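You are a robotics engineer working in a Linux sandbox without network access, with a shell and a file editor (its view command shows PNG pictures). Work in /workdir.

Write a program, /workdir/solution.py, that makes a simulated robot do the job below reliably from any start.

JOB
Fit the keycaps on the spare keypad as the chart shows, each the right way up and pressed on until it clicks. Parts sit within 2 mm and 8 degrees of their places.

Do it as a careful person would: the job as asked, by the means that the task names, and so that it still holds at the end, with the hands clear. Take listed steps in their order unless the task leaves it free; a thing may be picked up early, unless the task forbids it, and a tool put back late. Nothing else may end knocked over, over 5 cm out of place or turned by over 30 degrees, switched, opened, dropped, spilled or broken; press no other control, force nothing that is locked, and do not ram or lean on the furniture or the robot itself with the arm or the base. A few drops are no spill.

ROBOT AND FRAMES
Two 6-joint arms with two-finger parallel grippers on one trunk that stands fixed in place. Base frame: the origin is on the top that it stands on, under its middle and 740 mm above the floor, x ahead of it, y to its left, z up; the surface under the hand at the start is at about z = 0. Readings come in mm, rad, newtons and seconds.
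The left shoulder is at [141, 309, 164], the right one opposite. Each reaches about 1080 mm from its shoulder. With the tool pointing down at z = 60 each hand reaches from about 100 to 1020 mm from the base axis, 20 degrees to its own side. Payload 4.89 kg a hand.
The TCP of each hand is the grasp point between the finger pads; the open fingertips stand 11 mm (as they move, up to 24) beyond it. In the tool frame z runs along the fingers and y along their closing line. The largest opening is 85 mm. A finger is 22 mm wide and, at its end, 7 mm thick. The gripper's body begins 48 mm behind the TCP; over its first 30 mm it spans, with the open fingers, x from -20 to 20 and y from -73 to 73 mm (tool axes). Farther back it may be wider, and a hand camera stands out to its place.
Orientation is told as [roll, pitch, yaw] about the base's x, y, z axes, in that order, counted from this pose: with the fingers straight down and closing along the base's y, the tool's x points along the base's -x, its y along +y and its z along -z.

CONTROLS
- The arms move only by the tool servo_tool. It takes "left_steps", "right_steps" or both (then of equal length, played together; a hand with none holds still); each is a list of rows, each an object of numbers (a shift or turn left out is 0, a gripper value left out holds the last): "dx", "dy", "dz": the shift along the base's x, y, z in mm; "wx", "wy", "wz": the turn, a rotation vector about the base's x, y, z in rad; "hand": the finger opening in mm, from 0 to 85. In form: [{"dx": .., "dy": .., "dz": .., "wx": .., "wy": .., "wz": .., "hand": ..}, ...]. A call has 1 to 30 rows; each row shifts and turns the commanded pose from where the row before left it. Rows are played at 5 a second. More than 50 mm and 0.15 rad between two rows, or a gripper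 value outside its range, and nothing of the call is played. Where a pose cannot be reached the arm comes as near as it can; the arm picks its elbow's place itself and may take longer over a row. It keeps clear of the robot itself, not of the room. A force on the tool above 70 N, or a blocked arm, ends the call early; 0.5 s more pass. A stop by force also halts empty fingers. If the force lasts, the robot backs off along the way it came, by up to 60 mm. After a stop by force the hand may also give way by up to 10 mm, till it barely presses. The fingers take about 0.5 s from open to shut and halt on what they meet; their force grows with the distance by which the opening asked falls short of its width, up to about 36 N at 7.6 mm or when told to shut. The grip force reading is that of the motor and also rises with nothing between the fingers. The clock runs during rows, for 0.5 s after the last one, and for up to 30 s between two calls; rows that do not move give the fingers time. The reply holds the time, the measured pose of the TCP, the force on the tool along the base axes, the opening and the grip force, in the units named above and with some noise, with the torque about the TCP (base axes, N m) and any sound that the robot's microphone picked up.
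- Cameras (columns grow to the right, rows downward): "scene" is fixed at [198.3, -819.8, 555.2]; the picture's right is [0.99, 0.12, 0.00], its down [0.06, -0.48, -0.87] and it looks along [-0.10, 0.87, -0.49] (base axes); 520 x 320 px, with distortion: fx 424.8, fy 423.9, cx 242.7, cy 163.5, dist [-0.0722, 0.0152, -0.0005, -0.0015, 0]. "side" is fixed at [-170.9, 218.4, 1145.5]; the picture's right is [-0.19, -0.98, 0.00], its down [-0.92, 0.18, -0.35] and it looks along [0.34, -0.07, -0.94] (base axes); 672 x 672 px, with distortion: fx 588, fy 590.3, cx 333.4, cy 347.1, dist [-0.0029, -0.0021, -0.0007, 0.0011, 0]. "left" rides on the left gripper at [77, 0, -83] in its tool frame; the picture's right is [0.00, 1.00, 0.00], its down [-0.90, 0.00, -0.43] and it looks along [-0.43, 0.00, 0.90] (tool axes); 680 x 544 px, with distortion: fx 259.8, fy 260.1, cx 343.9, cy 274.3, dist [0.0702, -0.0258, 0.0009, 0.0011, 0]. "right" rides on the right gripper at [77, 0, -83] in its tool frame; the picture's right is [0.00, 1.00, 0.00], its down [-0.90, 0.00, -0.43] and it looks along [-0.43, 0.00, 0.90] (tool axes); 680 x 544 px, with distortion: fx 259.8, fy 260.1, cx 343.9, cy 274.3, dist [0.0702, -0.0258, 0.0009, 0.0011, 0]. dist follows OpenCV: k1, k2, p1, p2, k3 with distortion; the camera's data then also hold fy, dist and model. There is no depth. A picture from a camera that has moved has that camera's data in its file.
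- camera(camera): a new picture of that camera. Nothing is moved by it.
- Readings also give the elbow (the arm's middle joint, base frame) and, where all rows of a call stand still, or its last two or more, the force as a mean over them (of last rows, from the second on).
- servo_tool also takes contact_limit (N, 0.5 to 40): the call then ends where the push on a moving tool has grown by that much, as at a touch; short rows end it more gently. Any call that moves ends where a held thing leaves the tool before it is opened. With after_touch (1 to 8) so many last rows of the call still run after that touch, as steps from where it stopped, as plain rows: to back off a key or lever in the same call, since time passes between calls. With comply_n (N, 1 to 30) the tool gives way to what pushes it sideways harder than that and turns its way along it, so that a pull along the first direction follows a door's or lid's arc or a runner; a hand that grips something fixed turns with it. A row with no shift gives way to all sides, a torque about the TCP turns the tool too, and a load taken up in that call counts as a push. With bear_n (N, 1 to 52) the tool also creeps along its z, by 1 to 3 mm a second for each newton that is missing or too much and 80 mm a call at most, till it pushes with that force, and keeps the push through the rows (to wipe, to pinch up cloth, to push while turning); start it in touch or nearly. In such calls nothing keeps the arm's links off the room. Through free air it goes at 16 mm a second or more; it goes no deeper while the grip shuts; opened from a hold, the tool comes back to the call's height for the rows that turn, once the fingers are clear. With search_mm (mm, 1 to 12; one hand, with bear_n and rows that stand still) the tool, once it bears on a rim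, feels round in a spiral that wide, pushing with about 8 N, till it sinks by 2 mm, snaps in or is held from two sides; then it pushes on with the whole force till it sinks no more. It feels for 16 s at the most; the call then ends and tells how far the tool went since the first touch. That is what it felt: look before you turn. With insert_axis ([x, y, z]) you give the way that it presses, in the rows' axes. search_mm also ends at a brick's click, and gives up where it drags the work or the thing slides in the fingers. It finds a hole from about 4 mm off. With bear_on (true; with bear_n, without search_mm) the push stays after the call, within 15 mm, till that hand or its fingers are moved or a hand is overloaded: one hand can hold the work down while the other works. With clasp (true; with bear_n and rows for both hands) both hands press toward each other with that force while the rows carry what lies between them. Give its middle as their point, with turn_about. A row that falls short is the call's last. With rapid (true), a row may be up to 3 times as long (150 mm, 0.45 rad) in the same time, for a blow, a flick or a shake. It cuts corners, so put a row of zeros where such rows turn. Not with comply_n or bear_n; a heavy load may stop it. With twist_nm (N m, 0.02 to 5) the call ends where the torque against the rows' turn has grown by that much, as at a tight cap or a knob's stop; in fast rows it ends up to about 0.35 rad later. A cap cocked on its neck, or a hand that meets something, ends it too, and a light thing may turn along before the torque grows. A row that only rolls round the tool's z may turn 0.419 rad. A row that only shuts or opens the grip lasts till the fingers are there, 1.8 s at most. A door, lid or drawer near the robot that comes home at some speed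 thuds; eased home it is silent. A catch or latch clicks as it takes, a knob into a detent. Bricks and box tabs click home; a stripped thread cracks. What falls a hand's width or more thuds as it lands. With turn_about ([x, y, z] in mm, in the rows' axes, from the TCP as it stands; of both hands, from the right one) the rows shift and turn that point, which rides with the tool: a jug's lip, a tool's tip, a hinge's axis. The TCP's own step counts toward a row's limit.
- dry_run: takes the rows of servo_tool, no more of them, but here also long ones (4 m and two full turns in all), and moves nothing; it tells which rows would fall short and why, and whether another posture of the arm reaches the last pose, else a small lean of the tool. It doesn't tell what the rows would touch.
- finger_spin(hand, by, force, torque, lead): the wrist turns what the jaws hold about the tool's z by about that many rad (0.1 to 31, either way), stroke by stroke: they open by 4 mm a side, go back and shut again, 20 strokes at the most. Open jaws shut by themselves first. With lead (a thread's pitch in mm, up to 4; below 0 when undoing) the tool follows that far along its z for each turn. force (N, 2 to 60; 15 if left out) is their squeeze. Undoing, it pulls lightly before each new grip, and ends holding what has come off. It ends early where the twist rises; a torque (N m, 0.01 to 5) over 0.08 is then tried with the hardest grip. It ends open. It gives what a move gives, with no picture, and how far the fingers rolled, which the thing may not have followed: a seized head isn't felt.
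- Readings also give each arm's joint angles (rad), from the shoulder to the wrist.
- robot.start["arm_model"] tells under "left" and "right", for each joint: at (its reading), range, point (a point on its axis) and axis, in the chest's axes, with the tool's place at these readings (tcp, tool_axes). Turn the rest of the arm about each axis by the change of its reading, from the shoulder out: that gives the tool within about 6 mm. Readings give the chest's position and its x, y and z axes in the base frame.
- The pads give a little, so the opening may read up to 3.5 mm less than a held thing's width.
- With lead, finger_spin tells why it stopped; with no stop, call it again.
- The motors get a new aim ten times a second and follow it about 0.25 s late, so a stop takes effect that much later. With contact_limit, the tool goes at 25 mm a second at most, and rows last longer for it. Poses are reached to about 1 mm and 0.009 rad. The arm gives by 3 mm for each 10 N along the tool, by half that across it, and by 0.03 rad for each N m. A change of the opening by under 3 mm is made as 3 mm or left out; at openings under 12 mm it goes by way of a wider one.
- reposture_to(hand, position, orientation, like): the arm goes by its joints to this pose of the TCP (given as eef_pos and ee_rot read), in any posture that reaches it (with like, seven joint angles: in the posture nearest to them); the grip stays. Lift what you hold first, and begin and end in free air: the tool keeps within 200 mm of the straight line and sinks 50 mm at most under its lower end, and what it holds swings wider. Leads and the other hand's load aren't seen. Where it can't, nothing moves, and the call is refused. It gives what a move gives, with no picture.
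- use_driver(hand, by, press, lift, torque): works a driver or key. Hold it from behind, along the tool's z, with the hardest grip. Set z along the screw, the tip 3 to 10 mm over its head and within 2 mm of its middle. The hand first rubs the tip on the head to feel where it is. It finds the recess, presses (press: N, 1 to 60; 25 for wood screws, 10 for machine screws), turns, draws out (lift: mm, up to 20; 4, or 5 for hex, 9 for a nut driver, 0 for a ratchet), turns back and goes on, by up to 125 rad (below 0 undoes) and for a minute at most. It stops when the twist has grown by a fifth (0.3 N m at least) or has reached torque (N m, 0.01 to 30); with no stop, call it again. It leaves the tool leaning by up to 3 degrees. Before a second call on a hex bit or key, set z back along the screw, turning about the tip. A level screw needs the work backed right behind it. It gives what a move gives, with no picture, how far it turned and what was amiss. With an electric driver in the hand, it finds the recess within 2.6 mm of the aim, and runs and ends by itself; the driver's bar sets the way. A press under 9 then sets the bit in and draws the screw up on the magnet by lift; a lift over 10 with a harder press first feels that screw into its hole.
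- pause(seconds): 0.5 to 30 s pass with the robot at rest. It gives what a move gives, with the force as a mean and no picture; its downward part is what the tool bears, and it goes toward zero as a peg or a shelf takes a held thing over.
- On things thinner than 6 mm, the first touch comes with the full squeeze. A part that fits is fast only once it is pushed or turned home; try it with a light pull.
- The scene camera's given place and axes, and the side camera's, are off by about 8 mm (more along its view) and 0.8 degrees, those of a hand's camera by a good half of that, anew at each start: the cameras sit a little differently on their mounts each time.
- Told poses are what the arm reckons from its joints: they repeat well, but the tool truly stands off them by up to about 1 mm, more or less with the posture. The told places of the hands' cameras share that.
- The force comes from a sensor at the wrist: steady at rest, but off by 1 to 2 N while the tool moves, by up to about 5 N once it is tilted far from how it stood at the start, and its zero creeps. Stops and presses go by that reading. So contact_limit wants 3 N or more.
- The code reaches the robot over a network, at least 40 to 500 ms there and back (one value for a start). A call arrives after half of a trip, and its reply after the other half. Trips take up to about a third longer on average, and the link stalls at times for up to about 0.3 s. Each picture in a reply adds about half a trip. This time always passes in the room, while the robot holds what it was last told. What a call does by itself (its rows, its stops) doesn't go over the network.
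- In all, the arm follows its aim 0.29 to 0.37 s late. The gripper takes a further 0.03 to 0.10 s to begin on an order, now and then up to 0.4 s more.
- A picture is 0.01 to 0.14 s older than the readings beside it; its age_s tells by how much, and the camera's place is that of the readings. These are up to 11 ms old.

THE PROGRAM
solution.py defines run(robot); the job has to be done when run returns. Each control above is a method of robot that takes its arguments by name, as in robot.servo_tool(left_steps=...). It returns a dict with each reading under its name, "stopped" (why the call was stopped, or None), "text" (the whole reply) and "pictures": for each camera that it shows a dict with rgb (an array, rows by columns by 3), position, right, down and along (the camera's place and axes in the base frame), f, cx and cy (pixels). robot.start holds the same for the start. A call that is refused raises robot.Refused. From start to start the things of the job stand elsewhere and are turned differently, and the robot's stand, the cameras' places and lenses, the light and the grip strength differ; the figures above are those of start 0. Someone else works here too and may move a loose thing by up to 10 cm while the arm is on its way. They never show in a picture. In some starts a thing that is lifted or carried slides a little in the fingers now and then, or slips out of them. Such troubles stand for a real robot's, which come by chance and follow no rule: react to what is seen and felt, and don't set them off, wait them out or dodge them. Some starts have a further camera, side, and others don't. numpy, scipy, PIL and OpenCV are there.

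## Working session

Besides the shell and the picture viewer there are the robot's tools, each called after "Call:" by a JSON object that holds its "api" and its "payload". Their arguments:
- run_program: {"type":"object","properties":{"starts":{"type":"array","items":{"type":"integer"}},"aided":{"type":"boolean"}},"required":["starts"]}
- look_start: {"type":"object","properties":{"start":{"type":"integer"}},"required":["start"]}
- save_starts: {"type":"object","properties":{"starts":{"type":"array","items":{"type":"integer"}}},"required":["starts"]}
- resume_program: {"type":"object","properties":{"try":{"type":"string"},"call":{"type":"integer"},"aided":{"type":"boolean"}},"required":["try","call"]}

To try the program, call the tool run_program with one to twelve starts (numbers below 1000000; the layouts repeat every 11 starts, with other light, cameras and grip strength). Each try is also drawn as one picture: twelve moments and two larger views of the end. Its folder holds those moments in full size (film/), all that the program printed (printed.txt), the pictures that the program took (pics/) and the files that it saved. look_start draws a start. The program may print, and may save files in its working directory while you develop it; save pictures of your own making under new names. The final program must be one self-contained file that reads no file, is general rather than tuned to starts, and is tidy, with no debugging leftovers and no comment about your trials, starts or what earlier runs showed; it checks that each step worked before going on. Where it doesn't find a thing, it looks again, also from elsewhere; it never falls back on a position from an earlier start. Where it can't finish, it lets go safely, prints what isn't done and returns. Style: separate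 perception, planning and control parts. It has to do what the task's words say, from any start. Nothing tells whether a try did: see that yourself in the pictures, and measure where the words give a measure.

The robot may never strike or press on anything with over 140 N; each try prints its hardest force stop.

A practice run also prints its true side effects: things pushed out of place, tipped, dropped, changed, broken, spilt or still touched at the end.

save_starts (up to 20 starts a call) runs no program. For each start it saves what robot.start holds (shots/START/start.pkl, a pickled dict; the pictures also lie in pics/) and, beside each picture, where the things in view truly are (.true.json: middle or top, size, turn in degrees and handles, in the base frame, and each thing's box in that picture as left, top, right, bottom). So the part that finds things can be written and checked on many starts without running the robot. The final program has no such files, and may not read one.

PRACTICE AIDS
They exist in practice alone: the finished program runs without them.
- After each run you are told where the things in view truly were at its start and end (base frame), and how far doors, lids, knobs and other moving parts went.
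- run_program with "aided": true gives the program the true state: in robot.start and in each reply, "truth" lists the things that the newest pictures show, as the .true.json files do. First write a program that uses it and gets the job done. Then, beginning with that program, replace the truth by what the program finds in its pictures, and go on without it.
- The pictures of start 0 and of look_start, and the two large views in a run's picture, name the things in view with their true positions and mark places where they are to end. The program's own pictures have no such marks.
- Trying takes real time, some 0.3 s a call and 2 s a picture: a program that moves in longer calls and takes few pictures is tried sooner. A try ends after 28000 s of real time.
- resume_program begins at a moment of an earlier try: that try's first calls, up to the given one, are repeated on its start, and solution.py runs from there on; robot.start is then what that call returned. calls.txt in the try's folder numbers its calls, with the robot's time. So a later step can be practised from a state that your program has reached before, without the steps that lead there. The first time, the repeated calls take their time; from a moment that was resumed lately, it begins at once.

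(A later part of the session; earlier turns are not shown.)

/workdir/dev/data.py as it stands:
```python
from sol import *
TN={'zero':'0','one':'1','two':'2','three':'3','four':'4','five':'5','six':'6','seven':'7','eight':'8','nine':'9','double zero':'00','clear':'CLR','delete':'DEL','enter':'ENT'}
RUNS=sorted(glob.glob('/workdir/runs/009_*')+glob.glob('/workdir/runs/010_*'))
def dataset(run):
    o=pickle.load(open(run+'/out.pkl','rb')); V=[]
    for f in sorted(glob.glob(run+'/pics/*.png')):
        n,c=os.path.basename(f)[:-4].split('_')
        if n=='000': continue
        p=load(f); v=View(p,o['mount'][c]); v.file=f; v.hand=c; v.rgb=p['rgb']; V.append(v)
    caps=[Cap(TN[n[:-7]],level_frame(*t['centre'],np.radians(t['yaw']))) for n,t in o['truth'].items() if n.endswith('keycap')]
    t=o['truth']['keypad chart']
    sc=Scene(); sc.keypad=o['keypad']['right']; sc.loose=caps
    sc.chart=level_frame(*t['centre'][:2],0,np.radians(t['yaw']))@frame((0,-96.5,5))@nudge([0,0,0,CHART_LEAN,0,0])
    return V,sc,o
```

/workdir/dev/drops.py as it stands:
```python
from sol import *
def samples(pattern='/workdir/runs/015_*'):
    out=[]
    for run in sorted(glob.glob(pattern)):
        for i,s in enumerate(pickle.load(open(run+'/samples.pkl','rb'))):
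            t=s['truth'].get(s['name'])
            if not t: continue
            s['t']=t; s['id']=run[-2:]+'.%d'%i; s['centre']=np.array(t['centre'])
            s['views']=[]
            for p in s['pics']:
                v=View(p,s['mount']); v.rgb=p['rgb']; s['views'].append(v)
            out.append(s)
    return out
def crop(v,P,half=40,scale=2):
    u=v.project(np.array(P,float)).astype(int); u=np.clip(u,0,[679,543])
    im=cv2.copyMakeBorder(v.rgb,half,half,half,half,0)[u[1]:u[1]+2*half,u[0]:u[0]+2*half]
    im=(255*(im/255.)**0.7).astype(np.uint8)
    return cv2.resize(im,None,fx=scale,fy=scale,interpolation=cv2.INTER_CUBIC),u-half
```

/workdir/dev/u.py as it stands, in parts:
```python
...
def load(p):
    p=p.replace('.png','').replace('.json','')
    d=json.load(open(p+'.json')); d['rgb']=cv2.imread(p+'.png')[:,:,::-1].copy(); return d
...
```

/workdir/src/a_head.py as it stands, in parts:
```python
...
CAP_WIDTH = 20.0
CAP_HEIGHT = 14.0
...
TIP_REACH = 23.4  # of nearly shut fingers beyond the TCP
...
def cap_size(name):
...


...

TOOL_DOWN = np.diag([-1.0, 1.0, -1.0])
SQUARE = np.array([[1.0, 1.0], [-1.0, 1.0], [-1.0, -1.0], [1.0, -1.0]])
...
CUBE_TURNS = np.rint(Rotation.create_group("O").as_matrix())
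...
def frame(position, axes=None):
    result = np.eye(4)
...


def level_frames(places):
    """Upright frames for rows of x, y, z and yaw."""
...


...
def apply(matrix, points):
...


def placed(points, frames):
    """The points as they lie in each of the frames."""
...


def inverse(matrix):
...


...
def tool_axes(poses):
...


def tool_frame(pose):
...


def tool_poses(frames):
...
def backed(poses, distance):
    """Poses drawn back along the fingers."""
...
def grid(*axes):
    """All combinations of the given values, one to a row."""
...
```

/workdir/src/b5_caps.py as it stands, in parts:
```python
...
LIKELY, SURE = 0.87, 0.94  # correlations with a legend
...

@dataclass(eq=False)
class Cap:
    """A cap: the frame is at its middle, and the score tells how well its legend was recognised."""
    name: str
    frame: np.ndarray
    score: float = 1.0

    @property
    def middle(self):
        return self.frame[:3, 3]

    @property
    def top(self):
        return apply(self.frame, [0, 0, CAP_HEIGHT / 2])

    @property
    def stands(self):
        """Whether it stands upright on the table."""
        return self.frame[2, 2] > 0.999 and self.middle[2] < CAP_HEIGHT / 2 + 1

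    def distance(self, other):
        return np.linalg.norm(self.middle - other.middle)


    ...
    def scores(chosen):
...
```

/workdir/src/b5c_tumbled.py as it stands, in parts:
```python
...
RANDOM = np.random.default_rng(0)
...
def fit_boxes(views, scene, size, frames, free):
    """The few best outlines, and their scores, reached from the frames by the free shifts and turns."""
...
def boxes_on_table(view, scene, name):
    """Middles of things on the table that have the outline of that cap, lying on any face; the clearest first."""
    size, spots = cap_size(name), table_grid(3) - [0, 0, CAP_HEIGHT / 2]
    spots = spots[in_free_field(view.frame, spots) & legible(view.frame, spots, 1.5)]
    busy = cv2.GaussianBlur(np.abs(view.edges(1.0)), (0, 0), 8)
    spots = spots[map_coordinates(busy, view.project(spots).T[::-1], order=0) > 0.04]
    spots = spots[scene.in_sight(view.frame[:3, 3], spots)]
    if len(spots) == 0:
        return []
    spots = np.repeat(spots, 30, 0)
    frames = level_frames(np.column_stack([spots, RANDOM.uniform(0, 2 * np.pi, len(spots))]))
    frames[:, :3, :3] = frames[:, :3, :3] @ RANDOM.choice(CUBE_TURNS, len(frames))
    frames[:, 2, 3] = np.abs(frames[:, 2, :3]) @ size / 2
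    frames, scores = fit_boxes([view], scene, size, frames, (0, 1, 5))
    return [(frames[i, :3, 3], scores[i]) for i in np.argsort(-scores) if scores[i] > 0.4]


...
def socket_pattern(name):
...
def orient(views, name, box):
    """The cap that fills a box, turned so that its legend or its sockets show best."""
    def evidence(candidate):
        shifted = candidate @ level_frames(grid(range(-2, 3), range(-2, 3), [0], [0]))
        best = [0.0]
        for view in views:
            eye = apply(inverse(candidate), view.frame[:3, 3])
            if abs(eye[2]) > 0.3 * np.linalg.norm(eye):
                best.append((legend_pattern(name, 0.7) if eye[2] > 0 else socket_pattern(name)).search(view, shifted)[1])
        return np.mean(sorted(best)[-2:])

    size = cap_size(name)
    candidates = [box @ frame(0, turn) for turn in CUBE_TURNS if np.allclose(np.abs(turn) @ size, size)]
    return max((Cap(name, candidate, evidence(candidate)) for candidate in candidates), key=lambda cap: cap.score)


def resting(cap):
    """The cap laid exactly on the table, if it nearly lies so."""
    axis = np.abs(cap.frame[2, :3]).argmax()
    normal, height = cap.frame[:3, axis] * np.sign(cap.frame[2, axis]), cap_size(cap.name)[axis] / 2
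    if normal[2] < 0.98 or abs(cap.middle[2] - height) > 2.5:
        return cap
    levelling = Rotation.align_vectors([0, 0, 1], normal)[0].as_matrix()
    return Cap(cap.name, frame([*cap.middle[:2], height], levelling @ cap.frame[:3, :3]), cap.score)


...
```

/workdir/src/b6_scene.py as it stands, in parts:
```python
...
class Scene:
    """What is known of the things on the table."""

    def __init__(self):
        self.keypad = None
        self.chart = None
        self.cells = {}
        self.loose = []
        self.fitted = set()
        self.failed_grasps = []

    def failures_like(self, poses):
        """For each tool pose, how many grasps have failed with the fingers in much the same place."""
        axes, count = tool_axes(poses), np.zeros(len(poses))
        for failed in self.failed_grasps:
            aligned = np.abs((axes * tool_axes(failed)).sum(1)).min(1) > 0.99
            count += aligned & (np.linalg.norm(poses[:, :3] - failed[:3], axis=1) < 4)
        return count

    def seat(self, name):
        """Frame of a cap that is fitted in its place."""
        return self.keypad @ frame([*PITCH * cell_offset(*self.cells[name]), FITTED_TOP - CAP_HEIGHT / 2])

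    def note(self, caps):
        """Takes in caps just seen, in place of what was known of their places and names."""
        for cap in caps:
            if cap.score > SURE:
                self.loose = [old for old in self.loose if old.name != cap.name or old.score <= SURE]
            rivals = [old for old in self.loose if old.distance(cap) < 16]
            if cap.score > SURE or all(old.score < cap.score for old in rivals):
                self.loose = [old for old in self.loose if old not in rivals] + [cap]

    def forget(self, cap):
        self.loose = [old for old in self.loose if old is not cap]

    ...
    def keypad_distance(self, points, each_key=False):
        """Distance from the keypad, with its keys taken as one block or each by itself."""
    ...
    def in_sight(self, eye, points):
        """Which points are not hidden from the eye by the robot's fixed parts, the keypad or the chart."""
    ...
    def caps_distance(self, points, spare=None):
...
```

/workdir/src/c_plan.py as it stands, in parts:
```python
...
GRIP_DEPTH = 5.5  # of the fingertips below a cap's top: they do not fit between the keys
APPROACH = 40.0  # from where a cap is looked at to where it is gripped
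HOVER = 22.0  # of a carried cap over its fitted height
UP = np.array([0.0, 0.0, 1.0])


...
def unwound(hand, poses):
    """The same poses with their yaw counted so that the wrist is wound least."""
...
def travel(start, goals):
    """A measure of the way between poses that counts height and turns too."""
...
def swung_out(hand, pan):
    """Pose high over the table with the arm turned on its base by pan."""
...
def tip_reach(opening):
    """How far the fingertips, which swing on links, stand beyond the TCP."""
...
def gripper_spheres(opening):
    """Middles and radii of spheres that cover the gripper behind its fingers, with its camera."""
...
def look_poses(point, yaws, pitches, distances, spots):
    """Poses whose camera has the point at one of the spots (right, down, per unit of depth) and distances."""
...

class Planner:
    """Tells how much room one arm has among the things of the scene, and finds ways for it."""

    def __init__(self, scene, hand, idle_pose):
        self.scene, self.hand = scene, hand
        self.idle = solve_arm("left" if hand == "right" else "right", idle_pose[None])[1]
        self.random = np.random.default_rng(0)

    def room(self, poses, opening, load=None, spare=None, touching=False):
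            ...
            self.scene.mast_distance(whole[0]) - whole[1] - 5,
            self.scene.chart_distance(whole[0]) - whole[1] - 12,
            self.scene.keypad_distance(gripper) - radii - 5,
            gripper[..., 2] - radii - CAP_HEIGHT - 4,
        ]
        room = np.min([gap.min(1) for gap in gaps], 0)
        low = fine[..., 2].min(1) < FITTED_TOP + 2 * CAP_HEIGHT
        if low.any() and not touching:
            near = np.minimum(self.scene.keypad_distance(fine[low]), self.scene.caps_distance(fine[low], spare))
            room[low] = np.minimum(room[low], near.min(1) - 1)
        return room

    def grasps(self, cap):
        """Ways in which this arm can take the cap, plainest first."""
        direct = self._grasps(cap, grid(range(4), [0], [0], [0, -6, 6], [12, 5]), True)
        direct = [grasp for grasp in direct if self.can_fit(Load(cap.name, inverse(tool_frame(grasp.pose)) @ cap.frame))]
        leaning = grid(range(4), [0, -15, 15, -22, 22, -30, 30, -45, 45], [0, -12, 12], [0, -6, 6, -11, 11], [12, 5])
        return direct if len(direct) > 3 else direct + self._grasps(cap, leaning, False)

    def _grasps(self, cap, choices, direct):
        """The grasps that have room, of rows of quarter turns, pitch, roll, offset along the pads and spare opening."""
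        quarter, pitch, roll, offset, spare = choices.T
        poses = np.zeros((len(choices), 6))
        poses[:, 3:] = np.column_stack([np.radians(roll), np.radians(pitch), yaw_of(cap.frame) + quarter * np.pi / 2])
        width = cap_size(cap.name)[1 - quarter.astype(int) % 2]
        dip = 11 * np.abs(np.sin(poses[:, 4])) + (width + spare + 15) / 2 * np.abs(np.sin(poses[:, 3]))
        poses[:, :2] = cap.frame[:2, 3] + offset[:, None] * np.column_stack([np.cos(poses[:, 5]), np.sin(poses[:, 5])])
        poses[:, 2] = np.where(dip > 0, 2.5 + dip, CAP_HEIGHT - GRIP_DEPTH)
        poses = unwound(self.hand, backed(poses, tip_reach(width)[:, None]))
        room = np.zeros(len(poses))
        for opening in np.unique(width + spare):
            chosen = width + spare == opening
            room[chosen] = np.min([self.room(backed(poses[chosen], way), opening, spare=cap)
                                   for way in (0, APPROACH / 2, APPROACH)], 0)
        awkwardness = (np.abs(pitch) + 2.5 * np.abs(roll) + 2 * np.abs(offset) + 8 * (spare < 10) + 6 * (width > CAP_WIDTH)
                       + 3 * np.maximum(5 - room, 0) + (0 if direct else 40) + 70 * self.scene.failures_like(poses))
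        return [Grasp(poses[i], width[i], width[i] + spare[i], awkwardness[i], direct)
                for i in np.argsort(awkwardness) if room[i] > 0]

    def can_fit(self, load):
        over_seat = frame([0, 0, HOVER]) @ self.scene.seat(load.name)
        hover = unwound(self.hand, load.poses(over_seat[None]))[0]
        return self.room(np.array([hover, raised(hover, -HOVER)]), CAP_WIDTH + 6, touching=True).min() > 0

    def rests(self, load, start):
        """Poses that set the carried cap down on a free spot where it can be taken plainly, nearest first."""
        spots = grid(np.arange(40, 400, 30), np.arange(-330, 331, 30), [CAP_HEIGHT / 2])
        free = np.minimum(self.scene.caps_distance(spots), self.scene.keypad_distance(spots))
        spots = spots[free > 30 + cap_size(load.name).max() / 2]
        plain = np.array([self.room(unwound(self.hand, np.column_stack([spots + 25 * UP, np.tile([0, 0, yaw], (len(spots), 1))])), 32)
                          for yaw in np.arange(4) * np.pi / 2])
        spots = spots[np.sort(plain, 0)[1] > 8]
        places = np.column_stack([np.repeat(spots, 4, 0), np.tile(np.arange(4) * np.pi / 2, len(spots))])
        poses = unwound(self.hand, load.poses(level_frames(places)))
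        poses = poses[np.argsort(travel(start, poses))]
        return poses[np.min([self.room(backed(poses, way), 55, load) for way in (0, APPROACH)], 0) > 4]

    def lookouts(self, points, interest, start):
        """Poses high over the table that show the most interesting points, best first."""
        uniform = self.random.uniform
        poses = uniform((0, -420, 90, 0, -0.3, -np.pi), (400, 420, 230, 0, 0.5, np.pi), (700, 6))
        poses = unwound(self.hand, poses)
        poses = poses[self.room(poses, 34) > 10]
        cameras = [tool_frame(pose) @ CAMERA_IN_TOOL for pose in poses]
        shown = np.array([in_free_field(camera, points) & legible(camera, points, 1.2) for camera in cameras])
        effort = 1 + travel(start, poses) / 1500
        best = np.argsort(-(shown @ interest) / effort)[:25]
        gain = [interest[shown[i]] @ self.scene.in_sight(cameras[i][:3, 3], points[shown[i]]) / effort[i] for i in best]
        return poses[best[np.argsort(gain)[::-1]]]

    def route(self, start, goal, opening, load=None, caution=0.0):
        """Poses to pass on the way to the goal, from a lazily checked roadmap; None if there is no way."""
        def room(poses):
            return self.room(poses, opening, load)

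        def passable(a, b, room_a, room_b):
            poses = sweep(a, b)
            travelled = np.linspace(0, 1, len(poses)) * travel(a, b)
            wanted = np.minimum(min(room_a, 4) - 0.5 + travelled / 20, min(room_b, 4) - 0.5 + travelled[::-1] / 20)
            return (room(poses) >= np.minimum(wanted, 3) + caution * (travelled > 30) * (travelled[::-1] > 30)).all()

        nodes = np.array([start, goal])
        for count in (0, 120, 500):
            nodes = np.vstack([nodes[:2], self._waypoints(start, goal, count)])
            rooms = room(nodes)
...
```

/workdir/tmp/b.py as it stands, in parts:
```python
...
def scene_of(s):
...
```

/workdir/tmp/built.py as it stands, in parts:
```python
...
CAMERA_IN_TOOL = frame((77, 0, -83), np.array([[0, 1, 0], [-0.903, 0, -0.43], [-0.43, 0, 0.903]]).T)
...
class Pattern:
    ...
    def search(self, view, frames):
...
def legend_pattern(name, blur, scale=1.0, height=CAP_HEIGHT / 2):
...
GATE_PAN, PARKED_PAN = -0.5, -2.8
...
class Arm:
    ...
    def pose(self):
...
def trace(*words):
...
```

```bash
cd /workdir; python3 - <<'E'
def sub(f,a,b):
    s=open(f).read(); assert s.count(a)==1,(f,a,s.count(a)); open(f,'w').write(s.replace(a,b))
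def between(f,a,b,new):
    s=open(f).read(); i=s.index(a); j=s.index(b,i) if b else len(s); open(f,'w').write(s[:i]+new+s[j:])
f='src/b5c_tumbled.py'
sub(f,'''    return [(frames[i, :3, 3], scores[i]) for i in np.argsort(-scores) if scores[i] > 0.4]''','''    return [frames[i, :3, 3] for i in np.argsort(-scores) if scores[i] > 0.5]''')
between(f,'    def evidence(candidate):','    size = cap_size(name)\n    candidates','''    def evidence(candidate):
        shifted = candidate @ level_frames(grid(range(-2, 3), range(-2, 3), [0], [0]))
        eyes = apply(inverse(candidate), [view.frame[:3, 3] for view in views])
        return max(((legend_pattern(name, 0.7) if eye[2] > 0 else socket_pattern(name)).search(view, shifted)[1]
                    for view, eye in zip(views, eyes) if abs(eye[2]) > 0.25 * np.linalg.norm(eye)), default=0)

''')
between(f,'def resting(cap):',None,'''def laid_flat(box, size):
    """The frame of a box laid exactly on the table, if it nearly lies so."""
    axis = np.abs(box[2, :3]).argmax()
    normal = box[:3, axis] * np.sign(box[2, axis])
    if normal[2] < 0.98 or abs(box[2, 3] - size[axis] / 2) > 2.5:
        return box
    return frame([*box[:2, 3], size[axis] / 2], Rotation.align_vectors(UP, normal)[0].as_matrix() @ box[:3, :3])


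def locate_cap(views, scene, name, middle, reach):
    """The cap, lying in any way within reach (along x, y and z) of the middle; None if it is not there."""
    frames = np.tile(np.eye(4), (int(max(8 * np.prod(reach), 30_000)), 1, 1))
    frames[:, :3, 3] = middle + RANDOM.uniform(-1, 1, (len(frames), 3)) * reach
    frames[:, :3, :3] = Rotation.random(len(frames), RANDOM).as_matrix()
    boxes, outlines = fit_boxes(views, scene, cap_size(name), frames, range(6))
    found = [(orient(views, name, box), outline) for box, outline in zip(boxes, outlines) if outline > 0.5]
    found = [(cap.score + 2 * outline, cap.frame) for cap, outline in found]
    merit, box = max(found, key=lambda pair: pair[0], default=(0, None))
    locate_cap.merit = merit
    return Cap(name, laid_flat(box, cap_size(name)), examined=True) if merit > 1.8 else None


''')
f='src/a_head.py'
sub(f,'TOOL_DOWN = np.diag','UP = np.array([0.0, 0.0, 1.0])\nTOOL_DOWN = np.diag')
f='src/b5_caps.py'
sub(f,'''    """A cap: the frame is at its middle, and the score tells how well its legend was recognised."""
    name: str
    frame: np.ndarray
    score: float = 1.0
''','''    """A cap with its frame at its middle.

    The score tells how well its legend was recognised; an examined one was seen from several sides.
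    """
    name: str
    frame: np.ndarray
    score: float = 1.0
    examined: bool = False
''')
sub(f,'''    def distance(self, other):''','''    @property
    def on_keypad(self):
        return self.middle[2] - np.abs(self.frame[2, :3]) @ cap_size(self.name) / 2 > 10

    def distance(self, other):''')
f='src/b6_scene.py'
between(f,'    def note(self, caps):','    def forget','''    def on_its_stem(self, cap):
        offset = inverse(self.seat(cap.name)) @ cap.frame
        return np.hypot(*offset[:2, 3]) < 3 and abs(offset[2, 3]) < 5.5 and np.trace(offset[:3, :3]) > 2.9

    def note(self, caps):
        """Takes in caps just seen, in place of what was known of their places and names."""
        for cap in caps:
            rivals = [old for old in self.loose if old.distance(cap) < 16]
            if cap.examined or all(old.stands and (cap.score > SURE or old.score < cap.score) for old in rivals):
                if cap.score > SURE:
                    rivals += [old for old in self.loose if old.name == cap.name and old.score > SURE]
                self.loose = [old for old in self.loose if old not in rivals] + [cap]

''')
f='src/c_plan.py'
sub(f,'''UP = np.array([0.0, 0.0, 1.0])
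''','''STEEPEST_LEAN = np.radians(57)  # of the tool when it sets a cap down
FACES = np.vstack([np.eye(3), -np.eye(3)])

# Ways to grip, in rows: face under one pad; skew, pitch and roll of the tool in degrees; offset along the pads;
# depth of the fingertips below the cap's highest point; opening beyond the cap's width.
PLAIN_GRIPS = grid(range(6), [0], [0], [0], [0, -6, 6], [GRIP_DEPTH], [12, 5])
TURNING_GRIPS = grid(range(6), [0], [-35, -42, 48, 55], [0], [0, -2.5, 2.5, -5, 5], [11], [12, 5])
LEANING_GRIPS = grid(range(6), [0], [0, -15, 15, -22, 22, -30, 30, -45, 45], [0, -12, 12], [0, -6, 6, -11, 11], [11], [12, 5])
SHALLOW_GRIPS = grid(range(6), [0], [0, -20, 20], [0], [0, -4, 4, -8, 8], [3.5, 5.5, 8, 11], [8, 4])
SKEWED_GRIPS = grid(range(6), [-40, -25, -12, 12, 25, 40], [0, -20, 20], [0], [0, -6, 6, -11, 11], [5.5, 11], [5])
TURN_COST = 150  # awkwardness of each quarter turn that a cap still needs after it is set down
''')
between(f,'@dataclass\nclass Load','class Planner','''def turns_after_landing(name, held):
    """Quarter turns that a cap lacks to stand upright, once set on the table with each of its FACES up.

    There is a row for each frame of the cap in the tool's; a landing that the hand has no room for counts as infinite.
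    """
    heights = np.abs(FACES) @ cap_size(name) / 2
    ups = held[:, :3, :3] @ FACES.T
    middles, radii = gripper_spheres(32)
    points = np.vstack([middles, grid([-11, 11], [-20, 20], [TIP_REACH])])
    clear = (points - held[:, None, :3, 3]) @ ups + heights > np.r_[radii + CAP_HEIGHT + 4, np.ones(4)][:, None]
    turns = np.where(heights > CAP_WIDTH, 3, 1 - FACES[:, 2])
    return np.where(clear.all(1) & (-ups[:, 2] > np.cos(STEEPEST_LEAN)), turns, np.inf)


def grip_frames(cap, grips):
    """Tool frames for rows of ways to grip a cap, and the cap's width between the pads."""
    face, skew, pitch, roll, offset, depth, spare = grips.T
    size, normal = cap_size(cap.name), FACES[face.astype(int)] @ cap.frame[:3, :3].T
    heading = np.arctan2(-normal[:, 0], normal[:, 1]) + np.radians(skew)
    upright = Rotation.from_euler("ZX", np.column_stack([heading, np.arcsin(np.clip(normal[:, 2], -1, 1))]))
    along, _, above = upright.as_matrix().transpose(2, 0, 1)
    _, width, height = (np.abs(upright.inv().as_matrix() @ cap.frame[:3, :3]) @ size).T
    axes = (upright * Rotation.from_euler("YX", np.radians(np.column_stack([pitch, roll])))).as_matrix() @ TOOL_DOWN
    tips = cap.middle + offset[:, None] * along + (height / 2 - depth)[:, None] * above
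    dip = 11 * np.abs(axes[:, 2, 0]) + (width + spare + 15) / 2 * np.abs(axes[:, 2, 1])
    tips[:, 2] = np.maximum(tips[:, 2], dip + 2.5)
    frames = np.tile(np.eye(4), (len(grips), 1, 1))
    frames[:, :3, :3], frames[:, :3, 3] = axes, tips - tip_reach(width)[:, None] * axes[:, :, 2]
    return frames, width


@dataclass
class Load:
    """A cap in the fingers and its frame in the tool's."""
    name: str
    frame: np.ndarray

    def poses(self, frames):
        """Tool poses that bring the cap to the frames."""
        return tool_poses(frames @ inverse(self.frame))


@dataclass
class Grasp:
    """A way to take a cap. A direct one holds it so that it can be fitted; the awkwardness of a plain one is 0."""
    pose: np.ndarray
    width: float
    opening: float
    awkwardness: float
    direct: bool


''')
sub(f,'''            near = np.minimum(self.scene.keypad_distance(fine[low]), self.scene.caps_distance(fine[low], spare))
''','''            each_key = spare is not None and spare.on_keypad
            near = np.minimum(self.scene.keypad_distance(fine[low], each_key), self.scene.caps_distance(fine[low], spare))
''')
between(f,'    def grasps(self, cap):','    def can_fit','''    def grasps(self, cap):
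        """Ways in which this arm can take the cap; the more awkward kinds only if there are few others."""
        found = []
        if cap.stands:
            found = [grasp for grasp in self._grasps(cap, PLAIN_GRIPS, True)
                     if self.can_fit(Load(cap.name, inverse(tool_frame(grasp.pose)) @ cap.frame))]
        if cap.on_keypad:
            kinds = (SHALLOW_GRIPS, SKEWED_GRIPS)
        else:
            kinds = (LEANING_GRIPS, SKEWED_GRIPS) if cap.stands else (TURNING_GRIPS, LEANING_GRIPS, SKEWED_GRIPS)
        for grips in kinds:
            if sum(grasp.awkwardness < self.scene.FAILURE_COST for grasp in found) < 4:
                found += self._grasps(cap, grips, False)
        return found

    def _grasps(self, cap, grips, direct):
        """Those of the ways to grip that hold enough of the cap, allow to set it down, and have room."""
        size = cap_size(cap.name)
        grips = grips[np.abs(FACES[grips[:, 0].astype(int)] @ cap.frame[2, :3]) < 0.65]
        frames, width = grip_frames(cap, grips)
        held = np.linalg.inv(frames) @ cap.frame
        body = placed(grid(*[np.linspace(-0.45, 0.45, 10)] * 3) * size, held)
        covered = (np.abs(body[..., 0]) < 11) & (body[..., 2] < tip_reach(width)[:, None])
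        area = covered.mean(1) * size.prod() / width
        turns = turns_after_landing(cap.name, held).min(1)
        poses = unwound(self.hand, tool_poses(frames))
        _, skew, pitch, roll, offset, _, spare = grips.T
        opening = np.ceil(width + spare - 0.1)
        room = np.where((area > 35) & np.isfinite(turns), np.inf, 0)
        for value, way in itertools.product(np.unique(opening), (0, APPROACH / 2, APPROACH)):
            chosen = (opening == value) & (room > 0)
            if chosen.any():
                room[chosen] = np.minimum(room[chosen], self.room(backed(poses[chosen], way), value, spare=cap))
        awkwardness = (2 * np.abs(skew) + np.abs(pitch) + 2.5 * np.abs(roll) + 2 * np.abs(offset) + 8 * (spare < 8)
                       + 6 * (width > CAP_WIDTH + 1) + 3 * np.maximum(5 - room, 0) + np.maximum(80 - area, 0)
                       + (0 if direct else 40 + TURN_COST * turns) + self.scene.failure_costs(poses))
        return [Grasp(poses[i], width[i], opening[i], awkwardness[i], direct) for i in np.flatnonzero(room > 0)]

    def awkwardness(self, cap):
        return min((grasp.awkwardness for grasp in self.grasps(cap)), default=np.inf)

''')
between(f,'    def rests(self, load, start):','    def lookouts','''    def rests(self, load, start):
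        """Poses that set the carried cap down on a free spot, as near upright as may be, and the cap as it then lies.

        The nearest come first, but for those from which this arm could not turn the cap further.
        """
        size = cap_size(load.name)
        spots = grid(np.arange(40, 400, 30), np.arange(-330, 331, 30), [CAP_HEIGHT / 2])
        spots = spots[np.minimum(self.scene.caps_distance(spots), self.scene.keypad_distance(spots)) > 30 + size.max() / 2]
        plain = [self.room(unwound(self.hand, np.column_stack([spots + 25 * UP, np.tile(yaw * UP, (len(spots), 1))])), 32)
                 for yaw in np.arange(4) * np.pi / 2]
        spots = spots[np.sort(plain, 0)[1] > 8]
        turns = turns_after_landing(load.name, load.frame[None])[0][(CUBE_TURNS[:, 2] @ FACES.T).argmax(1)]
        frames = np.array([frame([*spot[:2], np.abs(turn[2]) @ size / 2], turn)
                           for turn in CUBE_TURNS[turns == turns.min()] for spot in spots]).reshape(-1, 4, 4)
        poses = unwound(self.hand, load.poses(frames))
        room = np.min([self.room(backed(poses, way), 55, load) for way in (0, APPROACH)], 0)
        others = []
        for i in np.argsort(np.where(room > 0, travel(start, poses), np.inf))[:(room > 0).sum()]:
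            cap = Cap(load.name, frames[i])
            if cap.stands or self._can_turn(cap, turns.min()):
                yield poses[i], cap
            else:
                others.append((poses[i], cap))
        yield from others

    def _can_turn(self, cap, turns):
        return any(grasp.awkwardness < TURN_COST * turns - 20 for grasp in self._grasps(cap, TURNING_GRIPS, False))

    def viewpoints(self, point, taken, start):
        """Poses that show a point from close by; first those that are farthest from above and from the eyes taken."""
        poses = look_poses(point, np.arange(12) * np.pi / 6, [-0.55, -0.3, 0, 0.3], [165, 215],
                           [(0, -0.25), (0, -0.7), (-0.6, -0.25), (0.6, -0.25)])
        poses = unwound(self.hand, poses)
        poses = poses[self.room(poses, 34) > 5]
        eyes = np.array([(tool_frame(pose) @ CAMERA_IN_TOOL)[:3, 3] for pose in poses]).reshape(-1, 3)
        rays = np.vstack([eyes, point + UP, *taken]) - point
        lengths = np.linalg.norm(rays, axis=1)
        rays, avoided = np.split(rays / lengths[:, None], [len(eyes)])
        novelty = np.linalg.norm(rays[:, None] - avoided, axis=-1).min(1)
        merit = np.minimum(novelty, 0.75) - lengths[:len(eyes)] / 500 - travel(start, poses) / 3000
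        shown = [i for i in np.argsort(-merit) if novelty[i] > 0.2 and rays[i, 2] > 0.6]
        return [poses[i] for i in shown[:60] if self.scene.in_sight(eyes[i], point + [[0, 0, 0], [0, 0, 10]]).all()]

''')
f='src/b6_scene.py'
between(f,'    def failures_like','    def seat','''    def failure_costs(self, poses):
        """For each tool pose, a cost for the grasps that have failed with the fingers in much the same place."""
        axes, count = tool_axes(poses), np.zeros(len(poses))
        for failed in self.failed_grasps:
            aligned = np.abs((axes * tool_axes(failed)).sum(1)).min(1) > 0.99
            count += aligned & (np.linalg.norm(poses[:, :3] - failed[:3], axis=1) < 4)
        return self.FAILURE_COST * count

''')
sub(f,'''    """What is known of the things on the table."""
''','''    """What is known of the things on the table."""

    FAILURE_COST = 400
''')
E
cat > tmp/f.py <<'E'
import sys; sys.path.insert(0,'/workdir/dev')
from data import *
for run in RUNS:
    V,sc,o=dataset(run)
    sc.cells={'7':(0,0),'8':(1,0),'9':(2,0),'CLR':(3,0),'4':(0,1),'5':(1,1),'6':(2,1),'DEL':(3,1),'1':(0,2),'2':(1,2),'3':(2,2),'ENT':(3,2.5),'0':(0.5,3),'00':(2,3)}
    P={h:Planner(sc,h,swung_out('left' if h=='right' else 'right',PARKED_PAN)) for h in('right','left')}
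    t=time.time(); out=[]
    for c in sc.loose:
        a=[P[h].awkwardness(c) for h in P]
        if min(a)>35: out.append(f"{c.name}:{a[0]:.0f}/{a[1]:.0f}")
    print(run[-11:],int(run.split('start')[1])%11,out,round(time.time()-t,1))
E
OMP_NUM_THREADS=1 timeout 550 python3 tmp/f.py
```

```text
/009_start2 2 ['7:70/55', '5:70/55', '6:79/79', '2:89/103'] 8.5
/009_start5 5 ['8:72/107', '2:142/74', '9:141/141'] 8.1
010_start10 10 ['8:80/98', '6:60/60'] 7.1
010_start11 0 ['8:55/86', '2:143/74'] 7.9
010_start12 1 ['3:70/55'] 7.4
010_start14 3 ['3:57/86', 'CLR:55/55'] 9.0
010_start15 4 ['6:62/55', 'CLR:101/101'] 6.5
010_start17 6 ['1:55/70', '2:70/62'] 8.1
010_start18 7 [] 6.1
010_start19 8 [] 7.0
/010_start9 9 ['8:55/62', '3:75/151', '00:90/90'] 8.3
```

```bash
cd /workdir; wc -l src/*.py; cat > tmp/g.py <<'E'
import sys; sys.path.insert(0,'/workdir/dev'); sys.path.insert(0,'/workdir/tmp')
from b import *
for s in samples()[int(sys.argv[1])::2]:
    sc=scene_of(s); V=s['views'][1:]
    if len(V)<2: continue
    kp=s['centre'][2]>15
    mid,reach=(sc.keypad[:3,3]+[0,0,38],(85,85,12)) if kp else (s['centre']+[4,-3,3],(12,12,6))
    c=locate_cap(V,sc,s['name'],mid,reach); m=locate_cap.merit
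    if c is None: print(s['id'],'NONE',m); continue
    sc.loose.append(c)
    locate_cap(V,sc,s['name'],mid,reach); neg=locate_cap.merit
    out=[]; t=time.time()
    for h in('left','right'):
        P=Planner(sc,h,swung_out('left' if h=='right' else 'right',PARKED_PAN))
        G=P.grasps(c)
        if not G: out.append('-'); continue
        g=min(G,key=lambda g:g.awkwardness)
        load=Load(c.name,inverse(tool_frame(g.pose))@c.frame)
        r=next(P.rests(load,g.pose),None)
        out.append('%d/%d rp %s -> %s'%(g.awkwardness,len(G),np.degrees(g.pose[3:5]).round(),r and (np.degrees(r[0][3:5]).round(),round(r[1].frame[2,2]))))
    print(s['id'],s['name'],'K' if c.on_keypad else 'T',s['t']['tilt'],int(np.degrees(np.arccos(np.clip(c.frame[2,2],-1,1)))),'err %.1f merit %.2f neg %.2f'%(np.linalg.norm(c.middle-s['centre']),m,neg),' | '.join(out),round(time.time()-t),flush=True)
E
(OMP_NUM_THREADS=1 timeout 550 python3 tmp/g.py 0 > tmp/o0.txt 2>&1 & sleep 3; OMP_NUM_THREADS=1 timeout 550 python3 tmp/g.py 1 > tmp/o1.txt 2>&1; wait); cat tmp/o0.txt tmp/o1.txt | sed 's/array//g' | cut -c1-200
```

```text
  168 src/a_head.py
  112 src/b1_view.py
   55 src/b2_legends.py
   87 src/b3_keypad.py
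   46 src/b4_chart.py
  105 src/b5_caps.py
  107 src/b5c_tumbled.py
  103 src/b6_scene.py
  381 src/c_plan.py
  133 src/d_control.py
  348 src/e_job.py
 1645 total
44.0 ENT K 42 43 err 1.6 merit 2.72 neg 1.41 84/38 rp [-0.  0.] -> (([  0., -44.]), 1) | 84/38 rp [-0.  0.] -> (([  0., -44.]), 1) 1
44.2 0 K 113 99 err 1.1 merit 2.40 neg 1.73 194/238 rp [-10.   0.] -> (([-0.,  1.]), 0) | 194/238 rp [-10.   0.] -> (([-0.,  1.]), 0) 3
44.4 4 K 0 7 err 0.8 merit 2.12 neg 0.00 40/255 rp [6. 0.] -> (([0., 4.]), 1) | 40/312 rp [6. 0.] -> (([0., 4.]), 1) 3
45.0 DEL K 74 73 err 1.1 merit 2.12 neg 1.39 - | - 1
45.2 CLR T 0 0 err 1.1 merit 2.71 neg 0.00 0/24 rp [0. 0.] -> (([0., 0.]), 1) | 0/24 rp [0. 0.] -> (([0., 0.]), 1) 2
45.4 0 K 0 1 err 1.0 merit 2.50 neg 1.23 40/328 rp [-1.  0.] -> (([0., 0.]), 1) | 40/264 rp [-1.  0.] -> (([0., 0.]), 1) 2
47.0 ENT K 90 89 err 0.7 merit 2.54 neg 0.00 192/348 rp [0. 0.] -> (([0., 0.]), 0) | 192/348 rp [0. 0.] -> (([0., 0.]), 0) 3
47.2 DEL K 140 143 err 1.3 merit 2.68 neg 1.57 211/42 rp [-1.  0.] -> (([ 0., 54.]), 0) | 211/42 rp [-1.  0.] -> (([ 0., 54.]), 0) 3
47.4 6 K 0 5 err 1.7 merit 2.21 neg 1.65 40/128 rp [-5.  0.] -> (([0., 2.]), 1) | 40/128 rp [-5.  0.] -> (([0., 2.]), 1) 3
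51.0 0 K 68 71 err 0.7 merit 2.34 neg 1.64 111/148 rp [  2. -20.] -> (([ 0., 51.]), 1) | 111/148 rp [  2. -20.] -> (([ 0., 51.]), 1) 2
51.2 00 K 0 5 err 1.4 merit 2.45 neg 1.64 40/354 rp [-4.  0.] -> (([ 0., -2.]), 1) | 40/354 rp [-4.  0.] -> (([ 0., -2.]), 1) 3
51.6 ENT T 90 90 err 0.8 merit 2.63 neg 0.00 112/14 rp [ -0. -42.] -> (([ 0., 48.]), 1) | 112/24 rp [ -0. -42.] -> (([ 0., 48.]), 1) 1
52.1 7 T 180 180 err 0.2 merit 2.42 neg 0.00 231/30 rp [ -0. -35.] -> (([ 0., 55.]), 0) | 243/22 rp [ 0. 48.] -> (([  0., -42.]), 0) 2
52.3 0 T 90 90 err 1.1 merit 2.39 neg 0.00 225/42 rp [  0. -35.] -> (([  0., -35.]), 0) | 225/40 rp [ -0. -35.] -> (([ -0., -35.]), 0) 3
52.5 1 T 180 179 err 0.6 merit 2.54 neg 0.00 231/40 rp [  0. -35.] -> (([ 0., 55.]), 0) | 231/30 rp [  0. -35.] -> (([ 0., 55.]), 0) 3
53.1 ENT T 180 180 err 1.0 merit 2.74 neg 0.00 376/136 rp [-12.   0.] -> (([-12.,   0.]), -1) | 376/144 rp [-12.   0.] -> (([-12.,   0.]), -1) 3
44.1 7 T 180 180 err 1.3 merit 2.39 neg 0.00 231/30 rp [  0. -35.] -> (([ 0., 55.]), 0) | 231/60 rp [  0. -35.] -> (([ 0., 55.]), 0) 4
44.3 DEL T 90 90 err 1.1 merit 2.07 neg 0.00 88/90 rp [  0. -42.] -> (([-0., 48.]), 1) | 88/30 rp [  0. -42.] -> (([ 0., 48.]), 1) 2
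44.5 6 T 90 90 err 0.8 merit 2.21 neg 0.00 225/38 rp [  0. -35.] -> (([  0., -35.]), 0) | 225/34 rp [  0. -35.] -> (([  0., -35.]), 0) 6
45.1 8 T 180 179 err 0.9 merit 2.59 neg 0.00 231/40 rp [  0. -35.] -> (([ 0., 55.]), 0) | 231/40 rp [  0. -35.] -> (([ 0., 55.]), 0) 3
45.3 4 T 90 90 err 0.3 merit 2.18 neg 0.00 233/31 rp [  0. -35.] -> (([  0., -35.]), 0) | 237/9 rp [ -0. -35.] -> (([  0., -35.]), 0) 3
45.5 9 T 90 90 err 1.4 merit 2.30 neg 0.00 88/52 rp [  0. -42.] -> (([-0., 48.]), 1) | 225/16 rp [  0. -35.] -> (([  0., -35.]), 0) 2
47.1 2 T 0 0 err 0.6 merit 2.53 neg 0.00 10/20 rp [-0.  0.] -> (([0., 0.]), 1) | 0/24 rp [0. 0.] -> (([0., 0.]), 1) 2
47.3 5 T 0 0 err 0.5 merit 2.58 neg 0.00 0/18 rp [0. 0.] -> (([0., 0.]), 1) | 0/24 rp [0. 0.] -> (([-0.,  0.]), 1) 2
47.5 7 T 0 0 err 0.9 merit 2.50 neg 0.00 13/16 rp [0. 0.] -> (([0., 0.]), 1) | 0/18 rp [0. 0.] -> (([-0.,  0.]), 1) 2
51.1 9 T 90 90 err 0.6 merit 1.93 neg 0.00 244/22 rp [-12.  15.] -> (([-12.,  15.]), 0) | 256/4 rp [-12. -15.] -> (([-12., -15.]), 0) 3
51.5 5 T 90 90 err 0.5 merit 2.24 neg 0.00 225/26 rp [  0. -35.] -> (([ -0., -35.]), 0) | 91/36 rp [  0. -42.] -> (([ 0., 48.]), 1) 3
52.0 5 K 0 0 err 0.3 merit 2.22 neg 1.66 40/376 rp [0. 0.] -> (([ 0., -1.]), 1) | 40/376 rp [0. 0.] -> (([ 0., -1.]), 1) 2
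52.2 CLR K 5 1 err 1.1 merit 2.65 neg 1.35 53/40 rp [1. 0.] -> (([-0., -0.]), 1) | 53/40 rp [1. 0.] -> (([-0., -0.]), 1) 2
52.4 2 T 90 90 err 0.7 merit 2.45 neg 0.00 236/15 rp [ -0. -35.] -> (([ -0., -35.]), 0) | 236/15 rp [ -0. -35.] -> (([ -0., -35.]), 0) 2
53.0 7 K 86 86 err 1.4 merit 2.09 neg 1.57 240/20 rp [10.  0.] -> (([-0., -4.]), 0) | 240/16 rp [-10.   0.] -> (([0., 4.]), 0) 5
```

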